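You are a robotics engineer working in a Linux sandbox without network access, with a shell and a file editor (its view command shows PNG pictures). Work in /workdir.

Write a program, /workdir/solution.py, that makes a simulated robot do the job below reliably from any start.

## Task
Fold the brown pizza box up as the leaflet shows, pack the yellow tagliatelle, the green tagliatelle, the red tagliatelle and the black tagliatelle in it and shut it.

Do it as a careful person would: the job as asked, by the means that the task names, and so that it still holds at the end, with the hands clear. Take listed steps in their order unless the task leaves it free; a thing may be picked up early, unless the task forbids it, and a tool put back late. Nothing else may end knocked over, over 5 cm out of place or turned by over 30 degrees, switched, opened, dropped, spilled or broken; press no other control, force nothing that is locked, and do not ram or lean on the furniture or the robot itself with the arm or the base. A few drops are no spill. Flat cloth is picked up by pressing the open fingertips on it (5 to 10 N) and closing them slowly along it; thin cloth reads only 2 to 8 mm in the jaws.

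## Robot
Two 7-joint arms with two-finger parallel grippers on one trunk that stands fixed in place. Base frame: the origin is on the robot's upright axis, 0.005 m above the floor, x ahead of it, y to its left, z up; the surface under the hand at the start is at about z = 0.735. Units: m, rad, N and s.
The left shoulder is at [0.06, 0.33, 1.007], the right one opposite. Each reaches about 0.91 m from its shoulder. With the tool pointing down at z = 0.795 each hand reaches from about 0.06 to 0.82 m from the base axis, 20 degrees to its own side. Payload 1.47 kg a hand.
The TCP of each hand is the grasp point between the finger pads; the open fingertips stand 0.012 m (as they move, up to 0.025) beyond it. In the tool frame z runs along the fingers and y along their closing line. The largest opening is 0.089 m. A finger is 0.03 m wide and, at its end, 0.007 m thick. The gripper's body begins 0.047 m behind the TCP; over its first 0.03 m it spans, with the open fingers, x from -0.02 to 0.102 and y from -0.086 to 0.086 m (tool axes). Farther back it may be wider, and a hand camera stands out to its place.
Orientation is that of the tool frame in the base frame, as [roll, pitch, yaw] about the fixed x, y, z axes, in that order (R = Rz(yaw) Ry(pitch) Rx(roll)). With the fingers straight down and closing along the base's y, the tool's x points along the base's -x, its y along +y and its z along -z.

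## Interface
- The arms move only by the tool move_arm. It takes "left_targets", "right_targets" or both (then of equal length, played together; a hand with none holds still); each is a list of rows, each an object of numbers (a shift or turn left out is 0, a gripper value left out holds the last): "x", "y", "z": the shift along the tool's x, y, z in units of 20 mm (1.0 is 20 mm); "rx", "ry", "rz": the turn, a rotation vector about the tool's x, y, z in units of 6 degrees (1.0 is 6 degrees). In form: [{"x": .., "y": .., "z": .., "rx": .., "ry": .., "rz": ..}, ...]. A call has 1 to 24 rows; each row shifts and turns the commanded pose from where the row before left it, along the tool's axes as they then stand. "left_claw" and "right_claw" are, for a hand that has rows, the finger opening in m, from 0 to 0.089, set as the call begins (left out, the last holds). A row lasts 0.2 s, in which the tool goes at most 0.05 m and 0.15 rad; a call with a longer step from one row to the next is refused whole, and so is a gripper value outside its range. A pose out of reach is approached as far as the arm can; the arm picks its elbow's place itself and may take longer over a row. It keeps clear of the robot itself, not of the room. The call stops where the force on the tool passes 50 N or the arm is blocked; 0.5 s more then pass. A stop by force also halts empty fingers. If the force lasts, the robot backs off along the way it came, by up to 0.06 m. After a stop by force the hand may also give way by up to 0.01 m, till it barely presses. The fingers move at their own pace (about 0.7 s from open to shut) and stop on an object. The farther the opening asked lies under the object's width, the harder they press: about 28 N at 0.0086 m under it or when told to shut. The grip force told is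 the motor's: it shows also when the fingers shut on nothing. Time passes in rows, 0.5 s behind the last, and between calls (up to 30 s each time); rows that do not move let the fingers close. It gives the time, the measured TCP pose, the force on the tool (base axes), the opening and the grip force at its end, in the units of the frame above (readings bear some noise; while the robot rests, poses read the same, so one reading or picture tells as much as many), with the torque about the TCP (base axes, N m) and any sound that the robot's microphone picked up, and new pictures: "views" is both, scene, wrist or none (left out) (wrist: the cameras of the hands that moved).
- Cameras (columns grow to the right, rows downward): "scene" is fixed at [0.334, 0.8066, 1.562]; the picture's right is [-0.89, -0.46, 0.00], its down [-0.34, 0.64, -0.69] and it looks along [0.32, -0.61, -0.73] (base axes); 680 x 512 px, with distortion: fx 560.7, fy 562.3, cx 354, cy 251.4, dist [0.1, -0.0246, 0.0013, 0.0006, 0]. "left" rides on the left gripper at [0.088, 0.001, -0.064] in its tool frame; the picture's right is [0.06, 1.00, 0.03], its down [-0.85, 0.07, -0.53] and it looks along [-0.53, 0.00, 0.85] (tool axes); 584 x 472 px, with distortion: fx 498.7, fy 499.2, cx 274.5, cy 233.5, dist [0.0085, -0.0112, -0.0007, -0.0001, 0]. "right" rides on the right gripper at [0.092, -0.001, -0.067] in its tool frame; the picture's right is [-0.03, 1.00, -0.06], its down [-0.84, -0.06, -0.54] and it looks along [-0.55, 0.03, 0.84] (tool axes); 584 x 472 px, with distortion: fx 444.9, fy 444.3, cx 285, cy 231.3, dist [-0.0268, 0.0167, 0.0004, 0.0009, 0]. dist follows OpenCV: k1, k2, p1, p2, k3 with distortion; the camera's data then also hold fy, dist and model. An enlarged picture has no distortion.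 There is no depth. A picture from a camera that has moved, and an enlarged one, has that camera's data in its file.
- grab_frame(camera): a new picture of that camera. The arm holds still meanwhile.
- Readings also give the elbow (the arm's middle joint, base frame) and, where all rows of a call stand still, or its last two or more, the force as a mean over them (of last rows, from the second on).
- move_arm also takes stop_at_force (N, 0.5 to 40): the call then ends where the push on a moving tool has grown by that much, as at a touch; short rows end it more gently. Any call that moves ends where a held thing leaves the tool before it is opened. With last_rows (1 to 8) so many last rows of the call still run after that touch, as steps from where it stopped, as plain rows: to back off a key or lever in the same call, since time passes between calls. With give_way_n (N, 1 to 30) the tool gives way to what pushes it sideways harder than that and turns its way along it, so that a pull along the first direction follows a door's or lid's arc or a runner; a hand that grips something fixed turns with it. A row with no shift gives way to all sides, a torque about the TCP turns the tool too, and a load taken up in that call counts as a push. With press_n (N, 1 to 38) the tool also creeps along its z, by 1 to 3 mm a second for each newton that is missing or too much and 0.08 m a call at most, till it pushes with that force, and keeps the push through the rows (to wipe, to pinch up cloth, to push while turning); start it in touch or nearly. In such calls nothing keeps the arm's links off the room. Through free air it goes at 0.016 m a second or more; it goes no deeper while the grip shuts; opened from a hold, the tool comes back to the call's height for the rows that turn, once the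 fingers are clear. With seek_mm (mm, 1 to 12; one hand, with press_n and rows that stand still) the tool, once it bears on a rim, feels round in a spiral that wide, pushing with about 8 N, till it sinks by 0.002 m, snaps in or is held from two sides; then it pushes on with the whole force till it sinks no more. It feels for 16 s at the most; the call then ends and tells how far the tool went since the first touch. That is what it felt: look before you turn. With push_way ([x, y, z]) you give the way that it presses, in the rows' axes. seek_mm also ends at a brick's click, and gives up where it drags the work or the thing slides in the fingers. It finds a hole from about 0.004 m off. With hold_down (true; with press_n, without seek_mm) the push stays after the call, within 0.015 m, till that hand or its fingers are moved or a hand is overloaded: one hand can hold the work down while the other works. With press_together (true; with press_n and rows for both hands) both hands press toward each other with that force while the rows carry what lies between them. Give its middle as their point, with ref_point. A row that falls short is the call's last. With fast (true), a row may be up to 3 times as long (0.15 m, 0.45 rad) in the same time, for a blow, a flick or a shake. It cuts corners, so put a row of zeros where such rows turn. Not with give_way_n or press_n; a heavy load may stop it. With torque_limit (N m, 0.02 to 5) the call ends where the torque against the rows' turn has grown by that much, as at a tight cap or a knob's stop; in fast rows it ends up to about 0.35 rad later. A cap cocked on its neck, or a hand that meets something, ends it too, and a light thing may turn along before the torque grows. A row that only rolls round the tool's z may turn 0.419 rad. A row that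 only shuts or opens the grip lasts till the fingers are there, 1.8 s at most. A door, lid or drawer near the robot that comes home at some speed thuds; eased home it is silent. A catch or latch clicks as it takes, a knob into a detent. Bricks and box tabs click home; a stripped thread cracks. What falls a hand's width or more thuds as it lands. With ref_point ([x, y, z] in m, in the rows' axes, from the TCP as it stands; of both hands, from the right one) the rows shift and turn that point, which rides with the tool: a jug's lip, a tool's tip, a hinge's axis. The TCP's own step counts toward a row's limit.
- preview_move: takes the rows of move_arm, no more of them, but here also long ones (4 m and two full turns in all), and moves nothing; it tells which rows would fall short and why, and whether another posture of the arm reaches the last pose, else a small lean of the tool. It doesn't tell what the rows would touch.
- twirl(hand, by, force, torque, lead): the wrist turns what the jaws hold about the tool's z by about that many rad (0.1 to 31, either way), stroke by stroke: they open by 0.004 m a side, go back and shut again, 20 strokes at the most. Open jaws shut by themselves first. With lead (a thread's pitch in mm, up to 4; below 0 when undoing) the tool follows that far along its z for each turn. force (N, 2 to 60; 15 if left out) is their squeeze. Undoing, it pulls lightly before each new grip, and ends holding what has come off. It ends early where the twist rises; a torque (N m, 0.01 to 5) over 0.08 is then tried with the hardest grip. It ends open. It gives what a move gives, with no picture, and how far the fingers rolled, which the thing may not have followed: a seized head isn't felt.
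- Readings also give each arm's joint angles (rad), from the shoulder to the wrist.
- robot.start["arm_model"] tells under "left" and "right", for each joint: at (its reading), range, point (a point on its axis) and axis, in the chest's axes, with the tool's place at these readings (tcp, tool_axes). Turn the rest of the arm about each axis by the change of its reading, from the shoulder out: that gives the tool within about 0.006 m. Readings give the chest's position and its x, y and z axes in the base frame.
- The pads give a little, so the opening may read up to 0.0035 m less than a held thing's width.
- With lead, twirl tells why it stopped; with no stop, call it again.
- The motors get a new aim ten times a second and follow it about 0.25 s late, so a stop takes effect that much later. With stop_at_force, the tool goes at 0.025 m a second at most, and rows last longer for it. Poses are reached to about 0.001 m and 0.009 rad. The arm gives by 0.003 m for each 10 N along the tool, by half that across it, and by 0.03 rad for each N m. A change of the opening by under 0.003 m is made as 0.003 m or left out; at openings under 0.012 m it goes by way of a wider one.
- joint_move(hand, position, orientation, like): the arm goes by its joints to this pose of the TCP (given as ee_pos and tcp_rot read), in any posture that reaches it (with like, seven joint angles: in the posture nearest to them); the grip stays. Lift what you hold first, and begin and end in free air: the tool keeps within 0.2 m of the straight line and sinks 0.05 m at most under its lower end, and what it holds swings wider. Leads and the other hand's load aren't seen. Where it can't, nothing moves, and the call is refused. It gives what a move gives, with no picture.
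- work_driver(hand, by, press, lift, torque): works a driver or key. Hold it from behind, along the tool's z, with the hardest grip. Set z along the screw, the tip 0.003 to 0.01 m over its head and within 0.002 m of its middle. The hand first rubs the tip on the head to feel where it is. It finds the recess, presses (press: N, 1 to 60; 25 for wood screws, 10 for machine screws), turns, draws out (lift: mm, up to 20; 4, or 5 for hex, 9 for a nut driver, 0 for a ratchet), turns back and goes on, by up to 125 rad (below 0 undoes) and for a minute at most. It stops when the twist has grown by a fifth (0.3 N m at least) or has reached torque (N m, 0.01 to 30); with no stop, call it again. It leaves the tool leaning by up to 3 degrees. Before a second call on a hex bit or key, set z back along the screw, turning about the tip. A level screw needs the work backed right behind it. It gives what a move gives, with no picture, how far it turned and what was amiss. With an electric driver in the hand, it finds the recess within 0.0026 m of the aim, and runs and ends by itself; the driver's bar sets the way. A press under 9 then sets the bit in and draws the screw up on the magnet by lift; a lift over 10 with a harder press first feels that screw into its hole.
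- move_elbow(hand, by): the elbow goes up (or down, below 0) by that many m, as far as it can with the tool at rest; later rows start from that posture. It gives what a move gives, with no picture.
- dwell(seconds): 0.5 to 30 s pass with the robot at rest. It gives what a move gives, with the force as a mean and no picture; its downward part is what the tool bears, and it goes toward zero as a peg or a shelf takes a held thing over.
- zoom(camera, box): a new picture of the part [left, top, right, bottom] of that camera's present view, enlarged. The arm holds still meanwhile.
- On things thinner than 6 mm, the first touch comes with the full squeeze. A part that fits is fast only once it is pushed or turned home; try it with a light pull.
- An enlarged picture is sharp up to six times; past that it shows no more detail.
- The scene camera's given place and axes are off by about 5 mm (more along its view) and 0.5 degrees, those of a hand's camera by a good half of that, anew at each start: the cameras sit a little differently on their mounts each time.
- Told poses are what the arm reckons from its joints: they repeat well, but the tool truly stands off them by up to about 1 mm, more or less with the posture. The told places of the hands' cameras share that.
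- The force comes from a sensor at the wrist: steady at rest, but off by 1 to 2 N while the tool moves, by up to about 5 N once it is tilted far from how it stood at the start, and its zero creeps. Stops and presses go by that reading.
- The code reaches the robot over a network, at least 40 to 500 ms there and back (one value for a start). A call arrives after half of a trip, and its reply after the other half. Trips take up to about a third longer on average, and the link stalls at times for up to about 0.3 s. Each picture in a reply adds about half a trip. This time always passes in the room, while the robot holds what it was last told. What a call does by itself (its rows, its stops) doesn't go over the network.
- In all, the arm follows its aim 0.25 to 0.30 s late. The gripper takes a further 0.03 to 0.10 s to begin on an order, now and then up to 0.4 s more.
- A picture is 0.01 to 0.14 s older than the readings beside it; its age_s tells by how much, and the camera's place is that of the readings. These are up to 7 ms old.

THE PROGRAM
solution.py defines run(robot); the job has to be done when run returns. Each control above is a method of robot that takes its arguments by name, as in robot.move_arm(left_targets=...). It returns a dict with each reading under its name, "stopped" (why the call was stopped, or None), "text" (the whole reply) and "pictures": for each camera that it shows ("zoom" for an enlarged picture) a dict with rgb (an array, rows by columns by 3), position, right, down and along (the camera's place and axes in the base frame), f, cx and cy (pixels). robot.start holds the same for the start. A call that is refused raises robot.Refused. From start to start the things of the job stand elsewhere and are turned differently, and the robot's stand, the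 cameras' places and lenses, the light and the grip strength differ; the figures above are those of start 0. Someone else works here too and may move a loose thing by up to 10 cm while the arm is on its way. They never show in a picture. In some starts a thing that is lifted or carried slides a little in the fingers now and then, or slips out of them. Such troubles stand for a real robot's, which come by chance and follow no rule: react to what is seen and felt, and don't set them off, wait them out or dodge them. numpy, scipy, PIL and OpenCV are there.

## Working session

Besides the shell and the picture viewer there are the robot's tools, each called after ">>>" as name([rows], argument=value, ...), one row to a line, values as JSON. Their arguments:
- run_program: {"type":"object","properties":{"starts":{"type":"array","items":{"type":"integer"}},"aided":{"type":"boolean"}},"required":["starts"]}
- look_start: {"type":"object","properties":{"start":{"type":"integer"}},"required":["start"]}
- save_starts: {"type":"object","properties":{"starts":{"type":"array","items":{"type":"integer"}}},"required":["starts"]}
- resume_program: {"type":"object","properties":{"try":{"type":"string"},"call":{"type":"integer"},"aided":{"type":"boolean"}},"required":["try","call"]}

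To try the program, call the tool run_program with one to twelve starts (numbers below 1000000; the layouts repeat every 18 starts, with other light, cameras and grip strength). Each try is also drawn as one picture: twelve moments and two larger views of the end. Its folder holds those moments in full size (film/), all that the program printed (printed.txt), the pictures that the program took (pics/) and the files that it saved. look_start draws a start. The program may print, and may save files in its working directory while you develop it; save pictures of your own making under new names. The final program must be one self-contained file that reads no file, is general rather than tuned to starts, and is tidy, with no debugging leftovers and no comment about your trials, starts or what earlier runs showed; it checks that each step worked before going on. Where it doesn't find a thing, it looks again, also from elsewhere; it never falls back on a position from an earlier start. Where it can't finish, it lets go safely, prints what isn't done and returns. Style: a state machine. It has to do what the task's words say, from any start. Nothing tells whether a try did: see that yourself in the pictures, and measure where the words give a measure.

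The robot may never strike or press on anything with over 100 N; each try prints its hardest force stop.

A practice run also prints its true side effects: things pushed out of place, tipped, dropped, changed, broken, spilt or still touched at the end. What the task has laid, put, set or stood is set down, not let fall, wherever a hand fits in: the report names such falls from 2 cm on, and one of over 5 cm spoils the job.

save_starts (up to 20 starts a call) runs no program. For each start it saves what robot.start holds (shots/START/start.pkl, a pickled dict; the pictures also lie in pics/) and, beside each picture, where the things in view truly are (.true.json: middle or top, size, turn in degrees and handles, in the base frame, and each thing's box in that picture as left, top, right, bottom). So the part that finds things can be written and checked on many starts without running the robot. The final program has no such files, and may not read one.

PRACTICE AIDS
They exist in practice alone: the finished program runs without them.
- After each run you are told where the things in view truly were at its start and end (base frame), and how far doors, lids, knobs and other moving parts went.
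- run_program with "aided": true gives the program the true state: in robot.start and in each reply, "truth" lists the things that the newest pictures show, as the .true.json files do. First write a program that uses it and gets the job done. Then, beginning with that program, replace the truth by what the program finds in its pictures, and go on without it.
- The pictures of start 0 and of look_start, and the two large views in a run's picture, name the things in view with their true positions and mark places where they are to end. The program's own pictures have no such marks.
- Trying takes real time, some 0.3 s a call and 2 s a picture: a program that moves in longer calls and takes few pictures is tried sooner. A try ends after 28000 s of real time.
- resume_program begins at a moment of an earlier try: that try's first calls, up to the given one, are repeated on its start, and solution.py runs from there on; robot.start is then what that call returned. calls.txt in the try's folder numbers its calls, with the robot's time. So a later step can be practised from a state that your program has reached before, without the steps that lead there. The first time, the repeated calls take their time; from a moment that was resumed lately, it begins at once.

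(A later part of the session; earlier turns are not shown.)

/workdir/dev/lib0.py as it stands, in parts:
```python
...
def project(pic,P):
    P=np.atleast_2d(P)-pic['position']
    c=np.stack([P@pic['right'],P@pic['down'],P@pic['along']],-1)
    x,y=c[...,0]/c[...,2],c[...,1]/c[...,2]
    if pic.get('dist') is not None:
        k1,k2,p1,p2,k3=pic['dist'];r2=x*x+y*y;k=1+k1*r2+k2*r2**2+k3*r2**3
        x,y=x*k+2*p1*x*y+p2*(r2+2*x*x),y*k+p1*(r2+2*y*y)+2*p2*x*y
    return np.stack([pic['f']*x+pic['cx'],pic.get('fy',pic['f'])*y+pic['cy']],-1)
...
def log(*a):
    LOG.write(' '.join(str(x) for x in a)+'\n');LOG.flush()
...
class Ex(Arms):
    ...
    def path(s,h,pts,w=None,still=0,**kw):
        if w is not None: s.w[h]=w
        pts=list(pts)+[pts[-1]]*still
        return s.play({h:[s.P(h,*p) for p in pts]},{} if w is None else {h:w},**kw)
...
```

View /workdir/tmp/m.png

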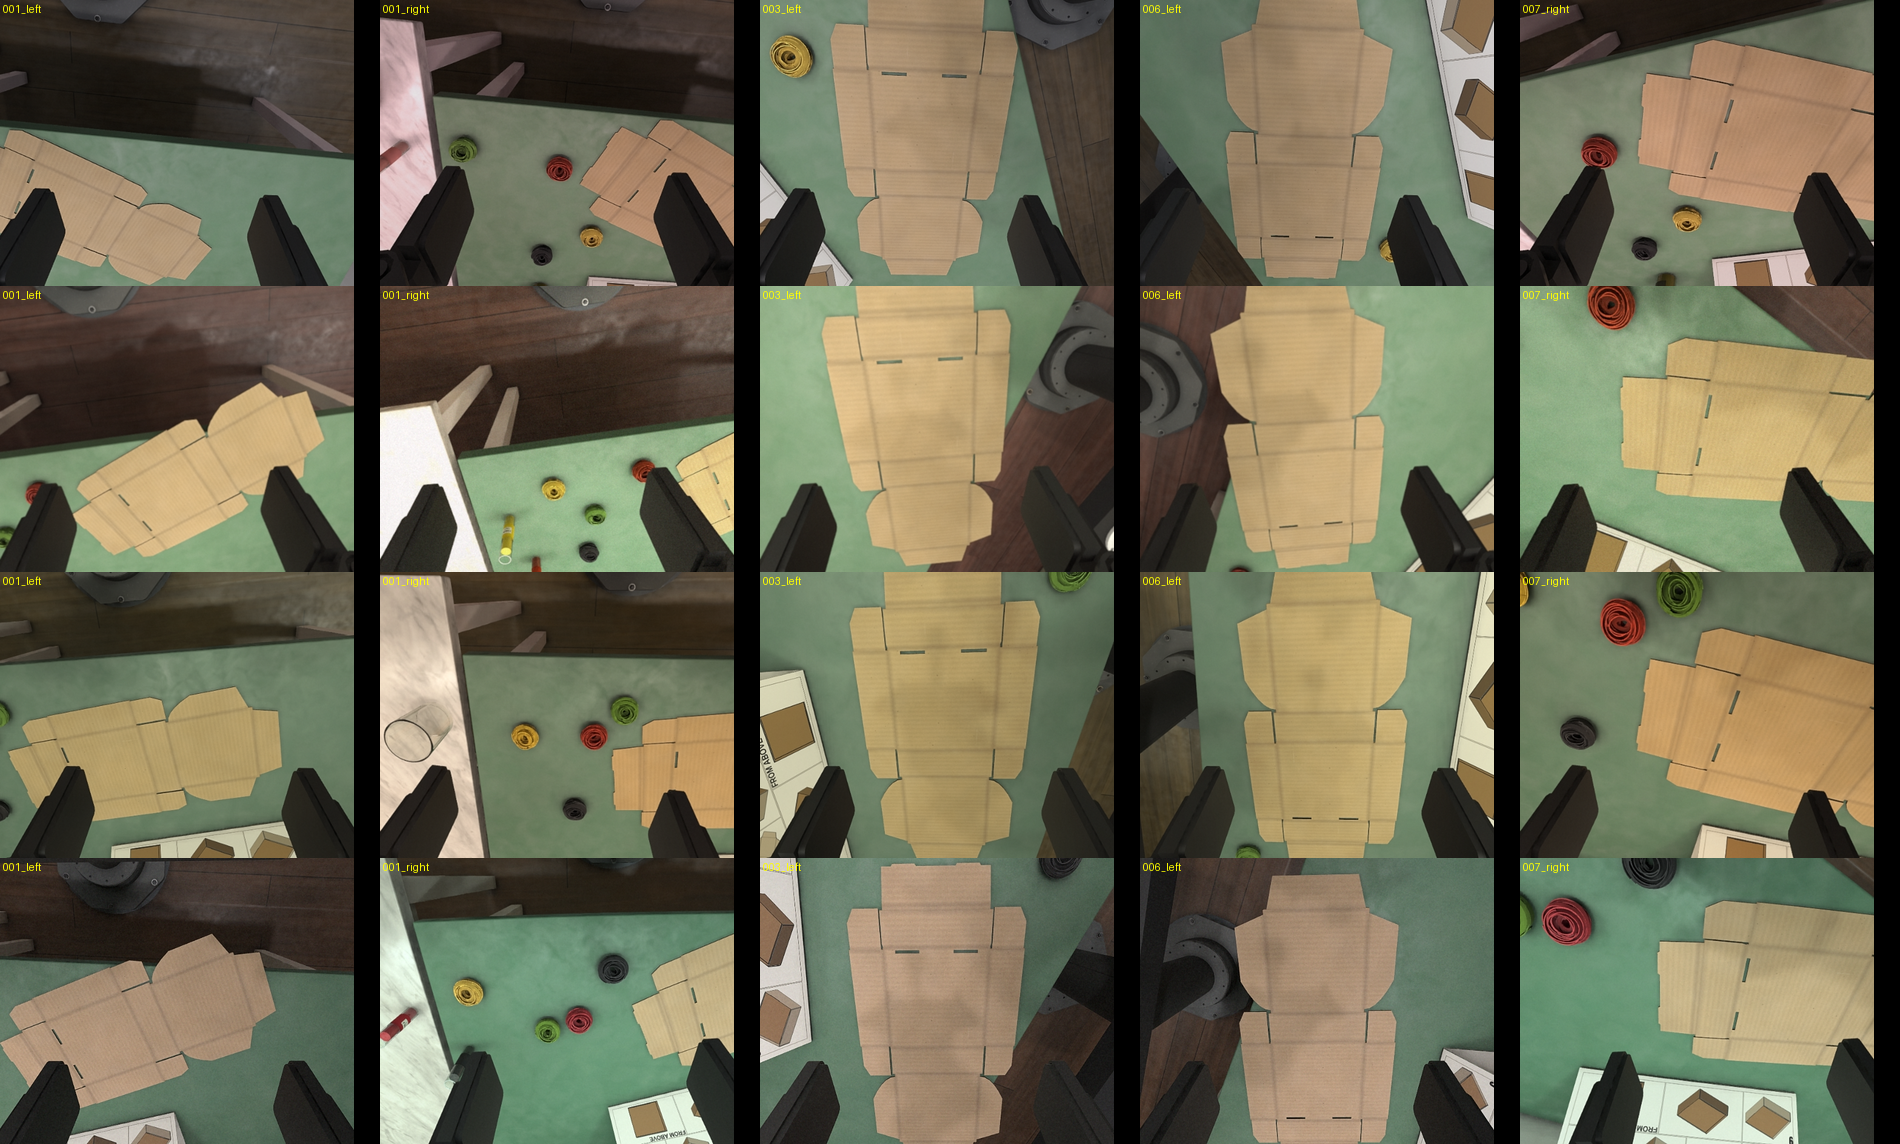

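```bash
cd /workdir && cat > tmp/col.py <<'EOF'
import sys;sys.path.insert(0,'dev')
from lib0 import *
W=np.full((700,1400,3),255,np.uint8)
def ch(c): c=np.log(np.asarray(c,float)+6);return np.stack([c[...,0]-c[...,1],c[...,2]-c[...,1],c[...,1]],-1)
for i in range(9):
    S=pickle.load(open(f'runs/033_start{i}/survey.pkl','rb'))
    T=S[1]['truth'];b=[t for t in T if t['name']=='brown pizza box'][0];c=np.array(b['centre'])
    for r in S[1:]:
        for n,p in r['pictures'].items():
            im=cv2.GaussianBlur(p['rgb'],(0,0),1.0);C=ch(im)
            g=C[...,0]+C[...,1]*0.5
            tab=np.median(C[(g<-0.18)&(C[...,0]<0)&(im[...,1]>45)],0)
            def col(P,rad):
                q=P+np.random.uniform(-rad,rad,(300,3))*[1,1,0];u=project(p,q).round().astype(int)
                if (u<0).any() or (u>=im.shape[1::-1]).any(): return None
                return np.median(im[u[:,1],u[:,0]],0)
            items=[col(c,.05)]+[col(np.array(t['centre']),.014) for t in T if t['name']=='tagliatelle']
            tc=np.exp([tab[0]+tab[2],tab[2],tab[1]+tab[2]])-6
            for k in items+[tc]:
                if k is None: continue
                for off,v in ((0,ch(k)),(700,ch(k)-tab)):
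                    cv2.circle(W,(int(off+200+v[0]*250),int(200-v[1]*250)),4,tuple(int(x) for x in k),-1)
for off in (0,700):
    for v in np.arange(-2,2.1,.5):
        cv2.line(W,(int(off+200+v*250),0),(int(off+200+v*250),700),(0,0,0) if v==0 else (200,200,200)) if -0.8<v<2 else 0
        cv2.line(W,(off,int(200-v*250)),(off+700,int(200-v*250)),(0,0,0) if v==0 else (200,200,200))
Image.fromarray(W[:600]).save('tmp/m.png')
EOF
python3 tmp/col.py
```

```text
numpy/_core/fromnumeric.py:3860: RuntimeWarning: Mean of empty slice.
  return _methods._mean(a, axis=axis, dtype=dtype,
numpy/_core/_methods.py:136: RuntimeWarning: invalid value encountered in divide
  ret = um.true_divide(
Traceback (most recent call last):
  File "/workdir/tmp/col.py", line 22, in <module>
    cv2.circle(W,(int(off+200+v[0]*250),int(200-v[1]*250)),4,tuple(int(x) for x in k),-1)
                  ~~~^^^^^^^^^^^^^^^^^^
ValueError: cannot convert float NaN to integer
```

View /workdir/tmp/m.png

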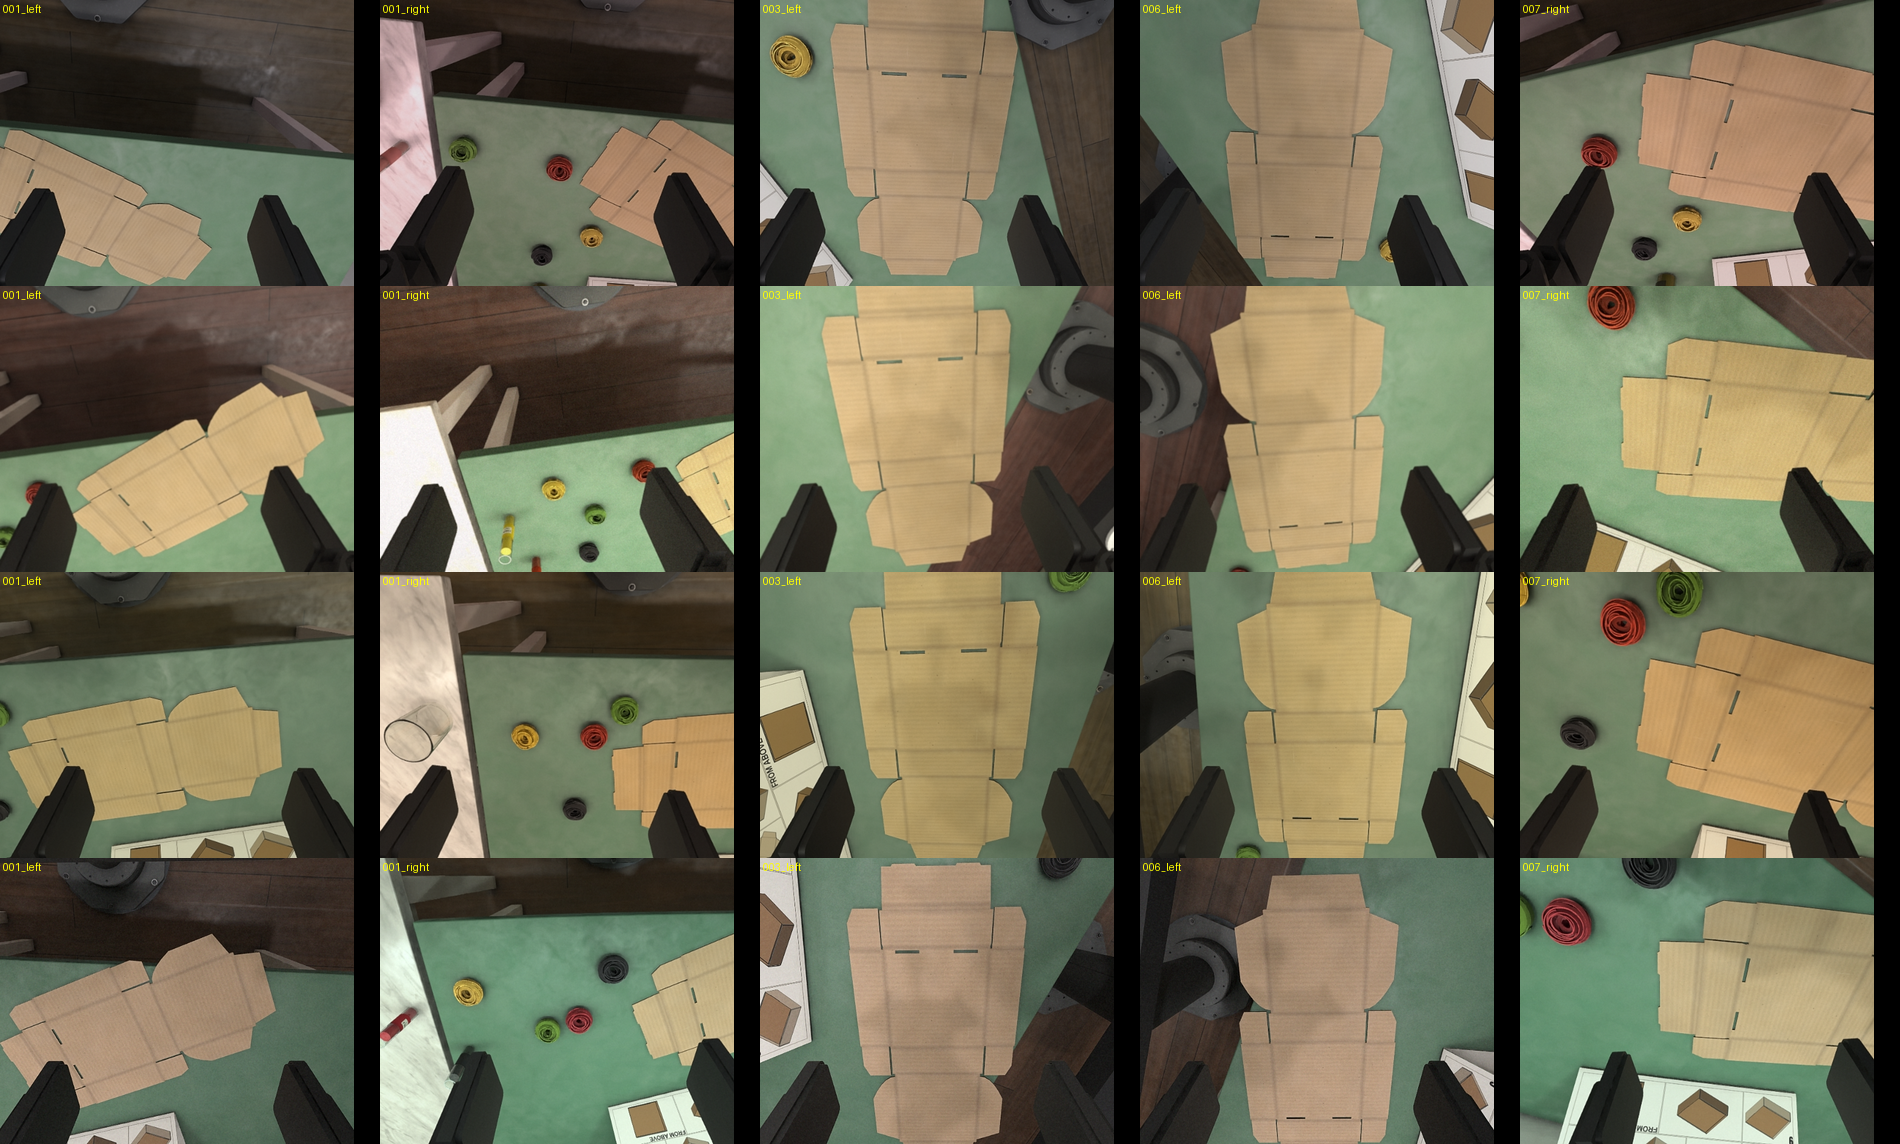

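```bash
cd /workdir && ls && wc -l src/* dev/*.py && cat dev/mk.sh dev/lg.sh
```

```text
__pycache__
dev
pics
runs
shots
solution.py
src
start0
tmp
   60 src/a_head.py
  141 src/b_arms.py
   22 dev/e1.py
   29 dev/e2.py
   76 dev/e3.py
  150 dev/e4.py
   58 dev/hooks.py
   90 dev/lib0.py
   10 dev/mont.py
   11 dev/r.py
   47 dev/r_close.py
   41 dev/r_die.py
   11 dev/r_survey.py
  746 total
cd /workdir; cat src/a_head.py src/b_arms.py dev/hooks.py dev/e4.py dev/r.py > solution.py; python3 -m py_compile solution.py; date
cd /workdir; date; cat $(ls -d runs/*|tail -1)/log.txt
```

```bash
cd /workdir && cat src/a_head.py src/b_arms.py dev/hooks.py
```

```text
"""Fold the pizza box as its leaflet shows, pack the four tagliatelle nests in it and shut it.

Lengths are in millimetres and angles in degrees. The box's frame has its origin on the table under
the middle of the bottom panel, y toward the lid and z up.
"""
import cv2
import numpy as np
from scipy import ndimage
from scipy.optimize import least_squares
from scipy.spatial.transform import Rotation

X, Y, Z = np.eye(3)


class Failed(Exception):
    """A step that did not work."""


def vec(*values):
    return np.array(values, float)


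def unit(v):
    return v / np.linalg.norm(v)


def cos(angle):
    return np.cos(np.radians(angle))


def sin(angle):
    return np.sin(np.radians(angle))


def bearing(x, y):
    return np.degrees(np.arctan2(y, x))


def turn(axis, angle):
    return Rotation.from_rotvec(unit(np.asarray(axis, float)) * np.radians(angle)).as_matrix()


def span(start, end, step):
    """Values from start (left out) to end, at most step apart."""
    return np.linspace(start, end, max(1, int(np.ceil(abs(end - start) / step))) + 1)[1:]


class Frame:
    """A place and heading on the table."""

    def __init__(self, origin, yaw):
        self.origin, self.yaw, self.axes = np.array(origin, float), yaw, turn(Z, yaw)

    def world(self, points):
        return np.asarray(points, float) @ self.axes.T + self.origin

    def local(self, points):
        return (np.asarray(points, float) - self.origin) @ self.axes


# ---------------------------------------------------------------- the hands

SHOULDERS = {"left": vec(60, 330, 1007), "right": vec(60, -330, 1007)}
WRIST_REACH = 632.0
WIDE_OPEN = 89.0
TIP_THICKNESS, BACK_THICKNESS, BACK_START = 6.3, 14.0, 8.0


def finger_length(opening):
    """How far the fingertips stand beyond the TCP; they swing on links 55 mm long."""
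    return np.sqrt(55.0 ** 2 - (opening / 2 - 9.0) ** 2) - 30.0


def downward(yaw, lean=0.0, toward=-X):
    """The tool pointing down, turned by yaw, with the wrist leaning toward a level direction."""
    return turn(np.cross(Z, toward), lean) @ turn(Z, yaw) @ np.diag([-1.0, 1.0, -1.0])


class Link:
    """The robot and its latest readings."""

    def __init__(self, robot):
        self.robot, self.reading = robot, robot.start
        self.heard = ""

    def move(self, **arguments):
        self.reading = self.robot.move_arm(**arguments)
        self.heard += " ".join(line for line in self.reading["text"].splitlines() if "click" in line)
        return self.reading["stopped"]


class Hand:
    """One gripper, moved by the point between its fingertips."""

    def __init__(self, link, name):
        self.link, self.name = link, name
        self.opening = self.width
        self.loaded = False
        self.aim, self.aim_axes = self.tcp, self.axes

    def read(self, key):
        return np.array(self.link.reading[f"{self.name}_{key}"], float)

    @property
    def tcp(self):
        return self.read("ee_pos") * 1000

    @property
    def axes(self):
        return Rotation.from_euler("xyz", self.read("tcp_rot")).as_matrix()

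    @property
    def width(self):
        return float(self.read("gripper_width")) * 1000

    @property
    def tip(self):
        return self.tcp + self.axes[:, 2] * finger_length(self.width)

    @property
    def aim_tip(self):
        return self.aim + self.aim_axes[:, 2] * finger_length(self.opening)

    @property
    def force(self):
        return self.read("mean force" if f"{self.name}_mean force" in self.link.reading else "force")

    def wrist_distance(self, tip, axes):
        """How far the wrist joint is from the shoulder with the shut fingertips at this pose."""
        along = axes[:, 2]
        rest = SHOULDERS[self.name] - (tip - 272.0 * along)
        return np.hypot(rest @ along, np.linalg.norm(rest - (rest @ along) * along) - 76.0)

    def trust_reading(self, share=1.0):
        """Draws the pose that the rows start from toward the measured one; for an unloaded hand."""
        error = Rotation.from_matrix(self.aim_axes.T @ self.axes).as_rotvec()
        self.aim = self.aim + share * (self.tcp - self.aim)
        self.aim_axes = self.aim_axes @ Rotation.from_rotvec(share * error).as_matrix()
        self.loaded = False

    def rows(self, poses, step=45.0, twist=8.0):
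        """The rows that lead through these (tip, axes) poses."""
        rows = []
        for tip, axes in poses:
            shift = tip - axes[:, 2] * finger_length(self.opening) - self.aim
            rotation = np.degrees(Rotation.from_matrix(self.aim_axes.T @ axes).as_rotvec())
            count = int(max(1, np.ceil(np.linalg.norm(shift) / step), np.ceil(np.linalg.norm(rotation) / twist)))
            for _ in range(count):
                values = [*(self.aim_axes.T @ shift / count / 20), *(rotation / count / 6)]
                rows.append(dict(zip(("x", "y", "z", "rx", "ry", "rz"), map(float, values))))
                self.aim = self.aim + shift / count
                self.aim_axes = self.aim_axes @ Rotation.from_rotvec(np.radians(rotation) / count).as_matrix()
        return rows

    def play(self, rows, **options):
        for first in range(0, len(rows), 24):
            stopped = self.link.move(**{f"{self.name}_targets": rows[first:first + 24]}, **options)
            if stopped:
                self.trust_reading()
                return stopped
        return None

    def follow(self, poses, opening=None, step=45.0, rest=0, **options):
        """Moves through the poses; gives the reason if the move was stopped."""
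        if opening is not None:
            self.opening = opening
            options[f"{self.name}_claw"] = opening / 1000
        return self.play(self.rows(poses, step) + [{}] * rest, **options)

    def travel(self, poses, opening=None, **options):
        """Moves through free air."""
        if self.follow(poses, opening, **options):
            raise Failed(f"the {self.name} hand was stopped on its way")
        missed = np.linalg.norm(self.tcp - self.aim)
        self.trust_reading(1.0 if self.loaded or missed > 2 else 0.5)
        return missed

    def spin(self, angle):
        """Rolls the tool about its own axis, counterclockwise from above."""
        count = int(np.ceil(abs(angle) / 23))
        if count:
            self.aim_axes = self.aim_axes @ turn(Z, -angle)
            self.play([{"rz": -angle / count / 6}] * count)
            self.trust_reading()

    def feel(self, shift, force=3.0, step=2.0):
        """Creeps by the shift till the tool touches something; tells whether it did."""
        return bool(self.follow([(self.aim_tip + shift, self.aim_axes)], step=step, stop_at_force=force))

    def press(self, direction, force, poses=(), rest=0, **options):
        """Pushes in a direction with a force while it moves through the poses."""
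        way = [float(value) for value in self.aim_axes.T @ unit(direction)]
        stopped = self.follow(poses, rest=rest, press_n=force, push_way=way, **options)
        self.loaded = True
        return stopped

    def withdraw(self, *shifts):
        """Leaves a contact by shifts, each from where the hand is aimed now."""
        self.travel([(self.aim_tip + shift, self.aim_axes) for shift in shifts], step=20.0)



# ================= dev hooks
import pickle
from PIL import Image
LOG=open('log.txt','w')
SH={'left side':'Ls','right side':'Rs','left front ear':'LFe','right front ear':'RFe','left back ear':'LBe','right back ear':'RBe','front wall':'F','wall top':'T','inner wall':'I','back wall':'B','lid':'Lid','left lid wing':'Lw','right lid wing':'Rw','lid flap':'Fl'}
def log(*a):
    LOG.write(' '.join(str(x) for x in a)+'\n');LOG.flush()
def fm(v,n=0): return '('+' '.join(f'{x:.{n}f}' for x in v)+')'
LAST={}
def tr(r,diff=False):
    o=''
    for t in r.get('truth',[]):
        if t['name']=='brown pizza box' and not(diff and np.abs(np.array([*t['centre'],t['yaw']/500,t['tilt']/1000])-LAST.get('b',0)).max()<0.0015):
            if diff: LAST['b']=np.array([*t['centre'],t['yaw']/500,t['tilt']/1000])
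            o+=f"box{fm(np.array(t['centre'])*1000)}{t['yaw']:.0f} "+(f"tilt{t['tilt']} " if t['tilt'] else '')
    for t in sorted(r.get('truth',[]),key=lambda t:t['name']):
        if 'now' in t and abs(t['now']-(LAST.get(t['name'],0) if diff else 0))>1.4:
            if diff: LAST[t['name']]=t['now']
            o+=f"{SH.get(t['name'][16:],t['name'][16:])}={t['now']:.0f} "
    return o
def extra(r):
    e=[l for l in r['text'].split('\n') if not l.startswith(('t:','left_','right_','chest','left joints allow','right joints allow','stops so far'))]
    return ' '.join(x.replace('the force on the tool changed by as much as was asked','F|').split('|')[0][:170] for x in e)
CALLS=open('all.txt','w');NC=[0]
class Spy:
    def __init__(s,robot): s._r=robot;s.start=robot.start;s.Refused=robot.Refused;s.last=robot.start
    def __getattr__(s,n):
        def f(**k):
            r=getattr(s._r,n)(**k);NC[0]+=1;s.last=r
            o=f"{NC[0]} {n} t{r.get('t')} "
            for h in('left','right'):
                if h+'_targets' in k and n=='move_arm':
                    o+=f"{h[0]}[{len(k[h+'_targets'])}] {fm(np.array(r[h+'_ee_pos'])*1000)} F{fm(r[h+'_force'],1)} w{r[h+'_gripper_width']*1000:.0f} q{fm(r[h+'_joint angles'],1)} "
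                elif h+'_force' in r and np.linalg.norm(r[h+'_force'])>2: o+=f"{h[0]}F{fm(r[h+'_force'],1)} "
            CALLS.write(o+tr(r)+extra(r)+'\n');CALLS.flush()
            e=extra(r)
            if n=='move_arm' and e and not e.endswith('F') : log('   !',NC[0],e)
            return r
        return f
def note(job,tag,*hands):
    o=f"{NC[0]} t{job.link.reading['t']:.0f} {tag} "
    for h in hands: o+=f"{h.name[0]}{fm(job.box.local(h.tip),1)} F{fm(job.box.axes.T@h.force,1)} "+(f"w{h.width:.1f} " if h.width>0.5 else '')
    for h in (job.left,job.right):
        if h not in hands and np.linalg.norm(h.force-LAST.get(h.name,0))>4:
            LAST[h.name]=h.force;o+=f"{h.name[0]}F{fm(job.box.axes.T@h.force)} "
    log(o+tr(job.link.robot.last,True))
def _proj(pic,P):
    P=P-np.array(pic['position'])*1000;return np.array([P@pic['right'],P@pic['down']])/(P@pic['along'])*pic['f']+[pic['cx'],pic['cy']]
def shot(job,name,at=(0,0,30),half=190):
    rb=job.link.robot
    if not hasattr(job,'_sc'): job._sc=rb.start.get('pictures',{}).get('scene') or rb.grab_frame(camera='scene')['pictures']['scene']
    P=job.box.world(at);u=_proj(job._sc,P);w=half/np.linalg.norm(P-np.array(job._sc['position'])*1000)*job._sc['f']
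    r=rb.zoom(camera='scene',box=[int(max(0,u[0]-w)),int(max(0,u[1]-w*.75)),int(min(679,u[0]+w)),int(min(511,u[1]+w*.75))])
    Image.fromarray(r['pictures']['zoom']['rgb']).save(f's{NC[0]:03d}_{name}.png')
def true_box(r,z=None):
    T={t['name']:t for t in r['truth']};b=T['brown pizza box']
    return Frame([b['centre'][0]*1000,b['centre'][1]*1000,b['foot_top_z'][0]*1000 if z is None else z],b['yaw'])
```

```bash
cd /workdir && cat dev/e4.py
```

```text
CARD=3.0
def swing(length,a):
    d=np.interp(a,[35,60,90,130],[9,15,15,10])
    r=length if a<=90 else length-d
    return vec(r*cos(a)+1.5*sin(a),max(1.5,1.5+r*sin(a)-1.5*cos(a)-(d if a<=90 else 0)))
class Job:
    def __init__(s,robot):
        s.link=Link(robot);s.left=Hand(s.link,'left');s.right=Hand(s.link,'right');s.box=true_box(robot.start)
    def locate(s): s.box=true_box(s.link.robot.last,s.box.origin[2])
    def pose(s,p,axes): return s.box.world(p),s.box.axes@axes
    def yaw_of(s,hand,axes):
        a=bearing(axes[1,1]-axes[0,0],-axes[0,1]-axes[1,0])
        return (a+35)%360-35 if hand is s.left else (a-35)%360-325
    def hover(s,hand,p,axes,height,opening=0):
        tip,A=s.pose(p,axes);top=s.box.origin[2]+height
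        here=hand.aim_tip;d=s.yaw_of(hand,A)-s.yaw_of(hand,hand.aim_axes)
        up=[(vec(*here[:2],top),hand.aim_axes)] if here[2]<top-3 else []
        if abs(d)>50:
            if up: hand.travel(up);up=[]
            hand.spin(d)
        m=hand.travel(up+[(vec(*tip[:2],max(top,tip[2])),A),(tip,A)],opening)
        if m>2: hand.travel([(tip,A)])
    def reaching(s,hand,points,yaw,toward,least=0):
        for lean in range(least,50,2):
            axes=downward(yaw,lean,toward)
            if all(hand.wrist_distance(*s.pose(p,axes))<WRIST_REACH for p in points): break
        return axes
    def hold(s,hand,xy,axes,force,height=80):
        low=16*abs(axes[2,0])+TIP_THICKNESS*abs(axes[2,1])
        s.hover(hand,vec(*xy,CARD+low+4),axes,height)
        home=unit((SHOULDERS[hand.name]-hand.tip)*[1,1,0])
        hand.press(-Z+0.35*home,force,rest=12,hold_down=True);note(s,'hold',hand)
    def let_go(s,hand):
        up=Z-0.35*unit((SHOULDERS[hand.name]-hand.tip)*[1,1,0]);d=min(26,np.linalg.norm(hand.force)*0.7)
        hand.withdraw(d*up,d*up+45*Z);note(s,'letgo',hand)
    def pry(s,hand,hinge,out,length,axes,force,height=70,half=16,opening=0,angle=40):
        s.hover(hand,hinge+(length+half+6)*out+7*Z,axes,height,opening)
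        O=s.box.axes@out;zero=hand.force
        if not hand.feel(-14*Z): log('overhang')
        note(s,'table',hand)
        for _ in range(7):
            lack=force-(hand.force-zero)@O
            if lack<1.5: break
            hand.follow([(hand.aim_tip-O*min(6,lack/2.0),hand.aim_axes)],rest=1);note(s,'load',hand)
        hand.loaded=True
        start,A=hand.aim_tip,hand.aim_axes;inter=(hand.tip-start)@O
        arc=lambda a,m=0:(start+(length-inter)*((cos(a)-1)*O+sin(a)*Z)+m*(cos(a)*O+sin(a)*Z),A)
        for part in (span(0,14,3.5),span(14,28,3.5),span(28,angle,4)):
            hand.follow([arc(a) for a in part],rest=2);note(s,f'pry {part[-1]}',hand)
        ok=(hand.force-zero)@O>3
        hand.travel([arc(angle,inter),arc(angle-10,inter+4),arc(angle-20,inter+12)]);note(s,'free',hand)
        return ok
    def fold(s,hand,hinge,out,length,axes,angle,rest,aside=vec(0,0,0),half=16,crush=0):
        def at(a,more=-4):
            c=swing(length,a);return s.pose(hinge+(c[0]+half+more)*out+c[1]*Z+aside*np.clip((a-50)/40,0,1),axes)
        hand.travel([at(8,7)])
        for part in (span(5,50,5),span(50,90,7),span(90,angle,8)):
            hand.follow([at(a) for a in part]);note(s,f'fold {part[-1]}',hand)
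        if crush:
            way=-Z-0.4*s.box.axes@out+0.3*unit((SHOULDERS[hand.name]-hand.tip)*[1,1,0])
            hand.press(way,34,rest=10);note(s,'pressed',hand)
            hand.withdraw(-unit(way)*36)
        p,A=at(rest,8)
        hand.travel([at(a,0) for a in span(angle-10,rest,14)]+[(p,A),(p+30*Z,A)]);note(s,'rest',hand)
    def slide(s,goal):
        L,R=s.left,s.right
        pl,pr=vec(20,215,0),vec(20,-172,0)
        home=s.box.axes.T@unit((SHOULDERS['right']-s.box.world(pr))*[1,1,0])
        ar=s.reaching(R,[pr-10*Z,s.box.local(goal.world(pr-10*Z))],-s.box.yaw-20,home)
        s.hold(R,pr[:2],ar,11);s.hold(L,pl[:2],downward(20-s.box.yaw),11)
        ll,lr=s.box.local(L.aim_tip),s.box.local(R.aim_tip)
        n=14
        fs=[Frame(s.box.origin+(goal.origin-s.box.origin)*k,s.box.yaw+(goal.yaw-s.box.yaw)*k) for k in span(0,1,1/n)]
        s.link.move(left_targets=L.rows([(f.world(ll),L.aim_axes) for f in fs]),right_targets=R.rows([(f.world(lr),R.aim_axes) for f in fs]));note(s,'slid',L,R)
        s.let_go(L);s.let_go(R);s.locate()
    def ear(s,hand,sx,sy,axes,angle):
        def at(e,more=0,z=32):
            d=vec(-sin(e)*sx,cos(e)*sy,0);m=vec(cos(e)*sx,sin(e)*sy,0)
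            return vec(84*sx,83*sy,z)+38*d+(17+more)*m
        s.hover(hand,at(-60,12),axes,85)
        hand.follow([s.pose(at(e),axes) for e in span(-60,60,12)],step=12);note(s,'ear60',hand)
        hand.follow([s.pose(at(e),axes) for e in span(60,angle,12)],step=12);note(s,'ear',hand)
        hand.travel([s.pose(at(e),axes) for e in span(angle,60,20)]+[s.pose(at(60,0,85),axes)]);note(s,'rest',hand)
    def front(s,hand,axes):
        hinge=vec(0,-86.5,0)
        def wall(a,more=0):
            t=np.interp(a,[10,28,70,100],[0,30,30,0]);r=np.interp(a,[10,20,80,100],[107,108,108,108])
            d=np.interp(a,[10,30,60],[13,14,20])
            c=r*vec(cos(a),sin(a))+(BACK_THICKNESS+more)*vec(cos(t),-sin(t))-d*vec(sin(t),cos(t))
            return s.pose(hinge-c[0]*Y+max(1.5,c[1])*Z,downward(0,t,-Y))
        p,A=wall(6,14);hand.travel([(p+35*Z,A),(p,A)])
        for part in (span(2,10,4),span(10,30,4),span(30,60,5),span(60,80,5),span(80,100,5)):
            hand.follow([wall(a) for a in part]);note(s,f'wall {part[-1]}',hand)
            if np.linalg.norm(hand.force)<1.0: raise Failed('lost')
    def roll(s,hand):
        def plate(t,k=1):
            f=t+30;u,n=vec(sin(f),cos(f)),vec(-cos(f),sin(f))
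            c=vec(-86.5,55)+6*vec(sin(t),cos(t))+np.interp(f,[80,105],[13,9])*u+1.5*n+vec(TIP_THICKNESS*np.interp(f,[80,105],[-1,1]),0)
            g=min(f-12,95);c=c+k*13*vec(cos(g),-sin(g))
            return s.pose(vec(0,*c),downward(0))
        hand.follow([plate(8,0)],step=5);note(s,'plate',hand)
        t0=8
        for t in (12,25,40,55,70,85):
            hand.follow([plate(g) for g in span(t0,t,8)],step=4);t0=t;note(s,f'plate {t}',hand)
        hand.loaded=True
        hand.travel([plate(50,0),plate(0,0),s.pose((0,-110,80),downward(0)),s.pose((0,-160,80),downward(0))],step=15);note(s,'released',hand)
        def jaws(near,far):
            d=far-near;return s.pose(vec(0,*(near+far)/2),downward(0,bearing(*d),-Y)),np.linalg.norm(d)
        def vee(f):
            k=(f-60)/120;u,n=vec(sin(f),cos(f)),vec(-cos(f),sin(f))
            return vec(-87,28-8*k),vec(-84+3.5*k,60-5*k)+36*u+1.5*n
        n,f=vee(60)
        p,w=jaws(n+[-48,0],f+[-48,0]);hand.travel([p],w);note(s,'tilted',hand)
        hand.follow([jaws(n,f)[0]],step=6);note(s,'vee 60',hand)
        for a in range(75,181,15):
            p,w=jaws(*vee(a));hand.follow([p],w,step=4);note(s,f'vee {a} {w:.0f}',hand)
        hand.follow([],0,rest=3);note(s,'pinch',hand)
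        hand.follow([],40,rest=3);note(s,'open',hand)
        hand.travel([s.pose((0,-83.5,90),downward(0))]);note(s,'up',hand)
    def nudge(s,hand,sx,axes):
        s.hover(hand,vec(118*sx,0,42),axes,85)
        hand.follow([s.pose((94*sx,0,42),axes)],step=6);note(s,'nudge',hand)
        hand.travel([s.pose((110*sx,0,42),axes)],step=2.5)
        hand.travel([s.pose((110*sx,0,85),axes)]);note(s,'nudged',hand)
    def home(s):
        R=s.right
        s.hover(R,vec(0,-82,62),downward(0),80)
        R.press(-Z+0.35*unit((SHOULDERS['right']-R.tip)*[1,1,0]),36,rest=16);note(s,'home',R)
        s.let_go(R)
    def raise_back(s):
        L,R=s.left,s.right
        s.hover(R,vec(0,-83.5,30),downward(0),90,30)
        R.follow([],0,rest=1);note(s,'grip',R)
        grip,A=s.box.local(R.aim_tip),s.box.axes.T@R.aim_axes
        def tilt(a):
            T=turn(X,a);return s.pose(vec(0,-88,0)+T@(grip-[0,-88,0]),T@A)
        def at(a):
            lean=np.interp(a,[10,90],[50,15]);T=downward(0,lean,Y)
            c=vec(0,86.5,1.5)+262*vec(0,cos(a),sin(a))+BACK_THICKNESS*vec(0,cos(lean),-sin(lean))+25*T[:,2]
            return s.pose(c,T)
        p,T=at(8)
        s.hover(L,s.box.local(p)+35*Y,s.box.axes.T@T,100)
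        R.follow([tilt(a) for a in span(0,9,2)]);note(s,'tilted',R)
        L.travel([at(8)]);note(s,'under',L)
        R.follow([tilt(a) for a in span(9,0,2)]);note(s,'level',R)
        for part in (span(8,30,5),span(30,60,5),span(60,85,5),span(85,100,5)):
            L.follow([at(a) for a in part]);note(s,f'back {part[-1]}',L,R)
        L.travel([at(a) for a in span(100,35,6)]);note(s,'rest',L,R)
        p,T=at(35);L.travel([(p+60*s.box.axes@Y,T)])
        R.follow([],30,rest=1);R.travel([s.pose((0,-83.5,120),downward(0))]);note(s,'free',R)
```

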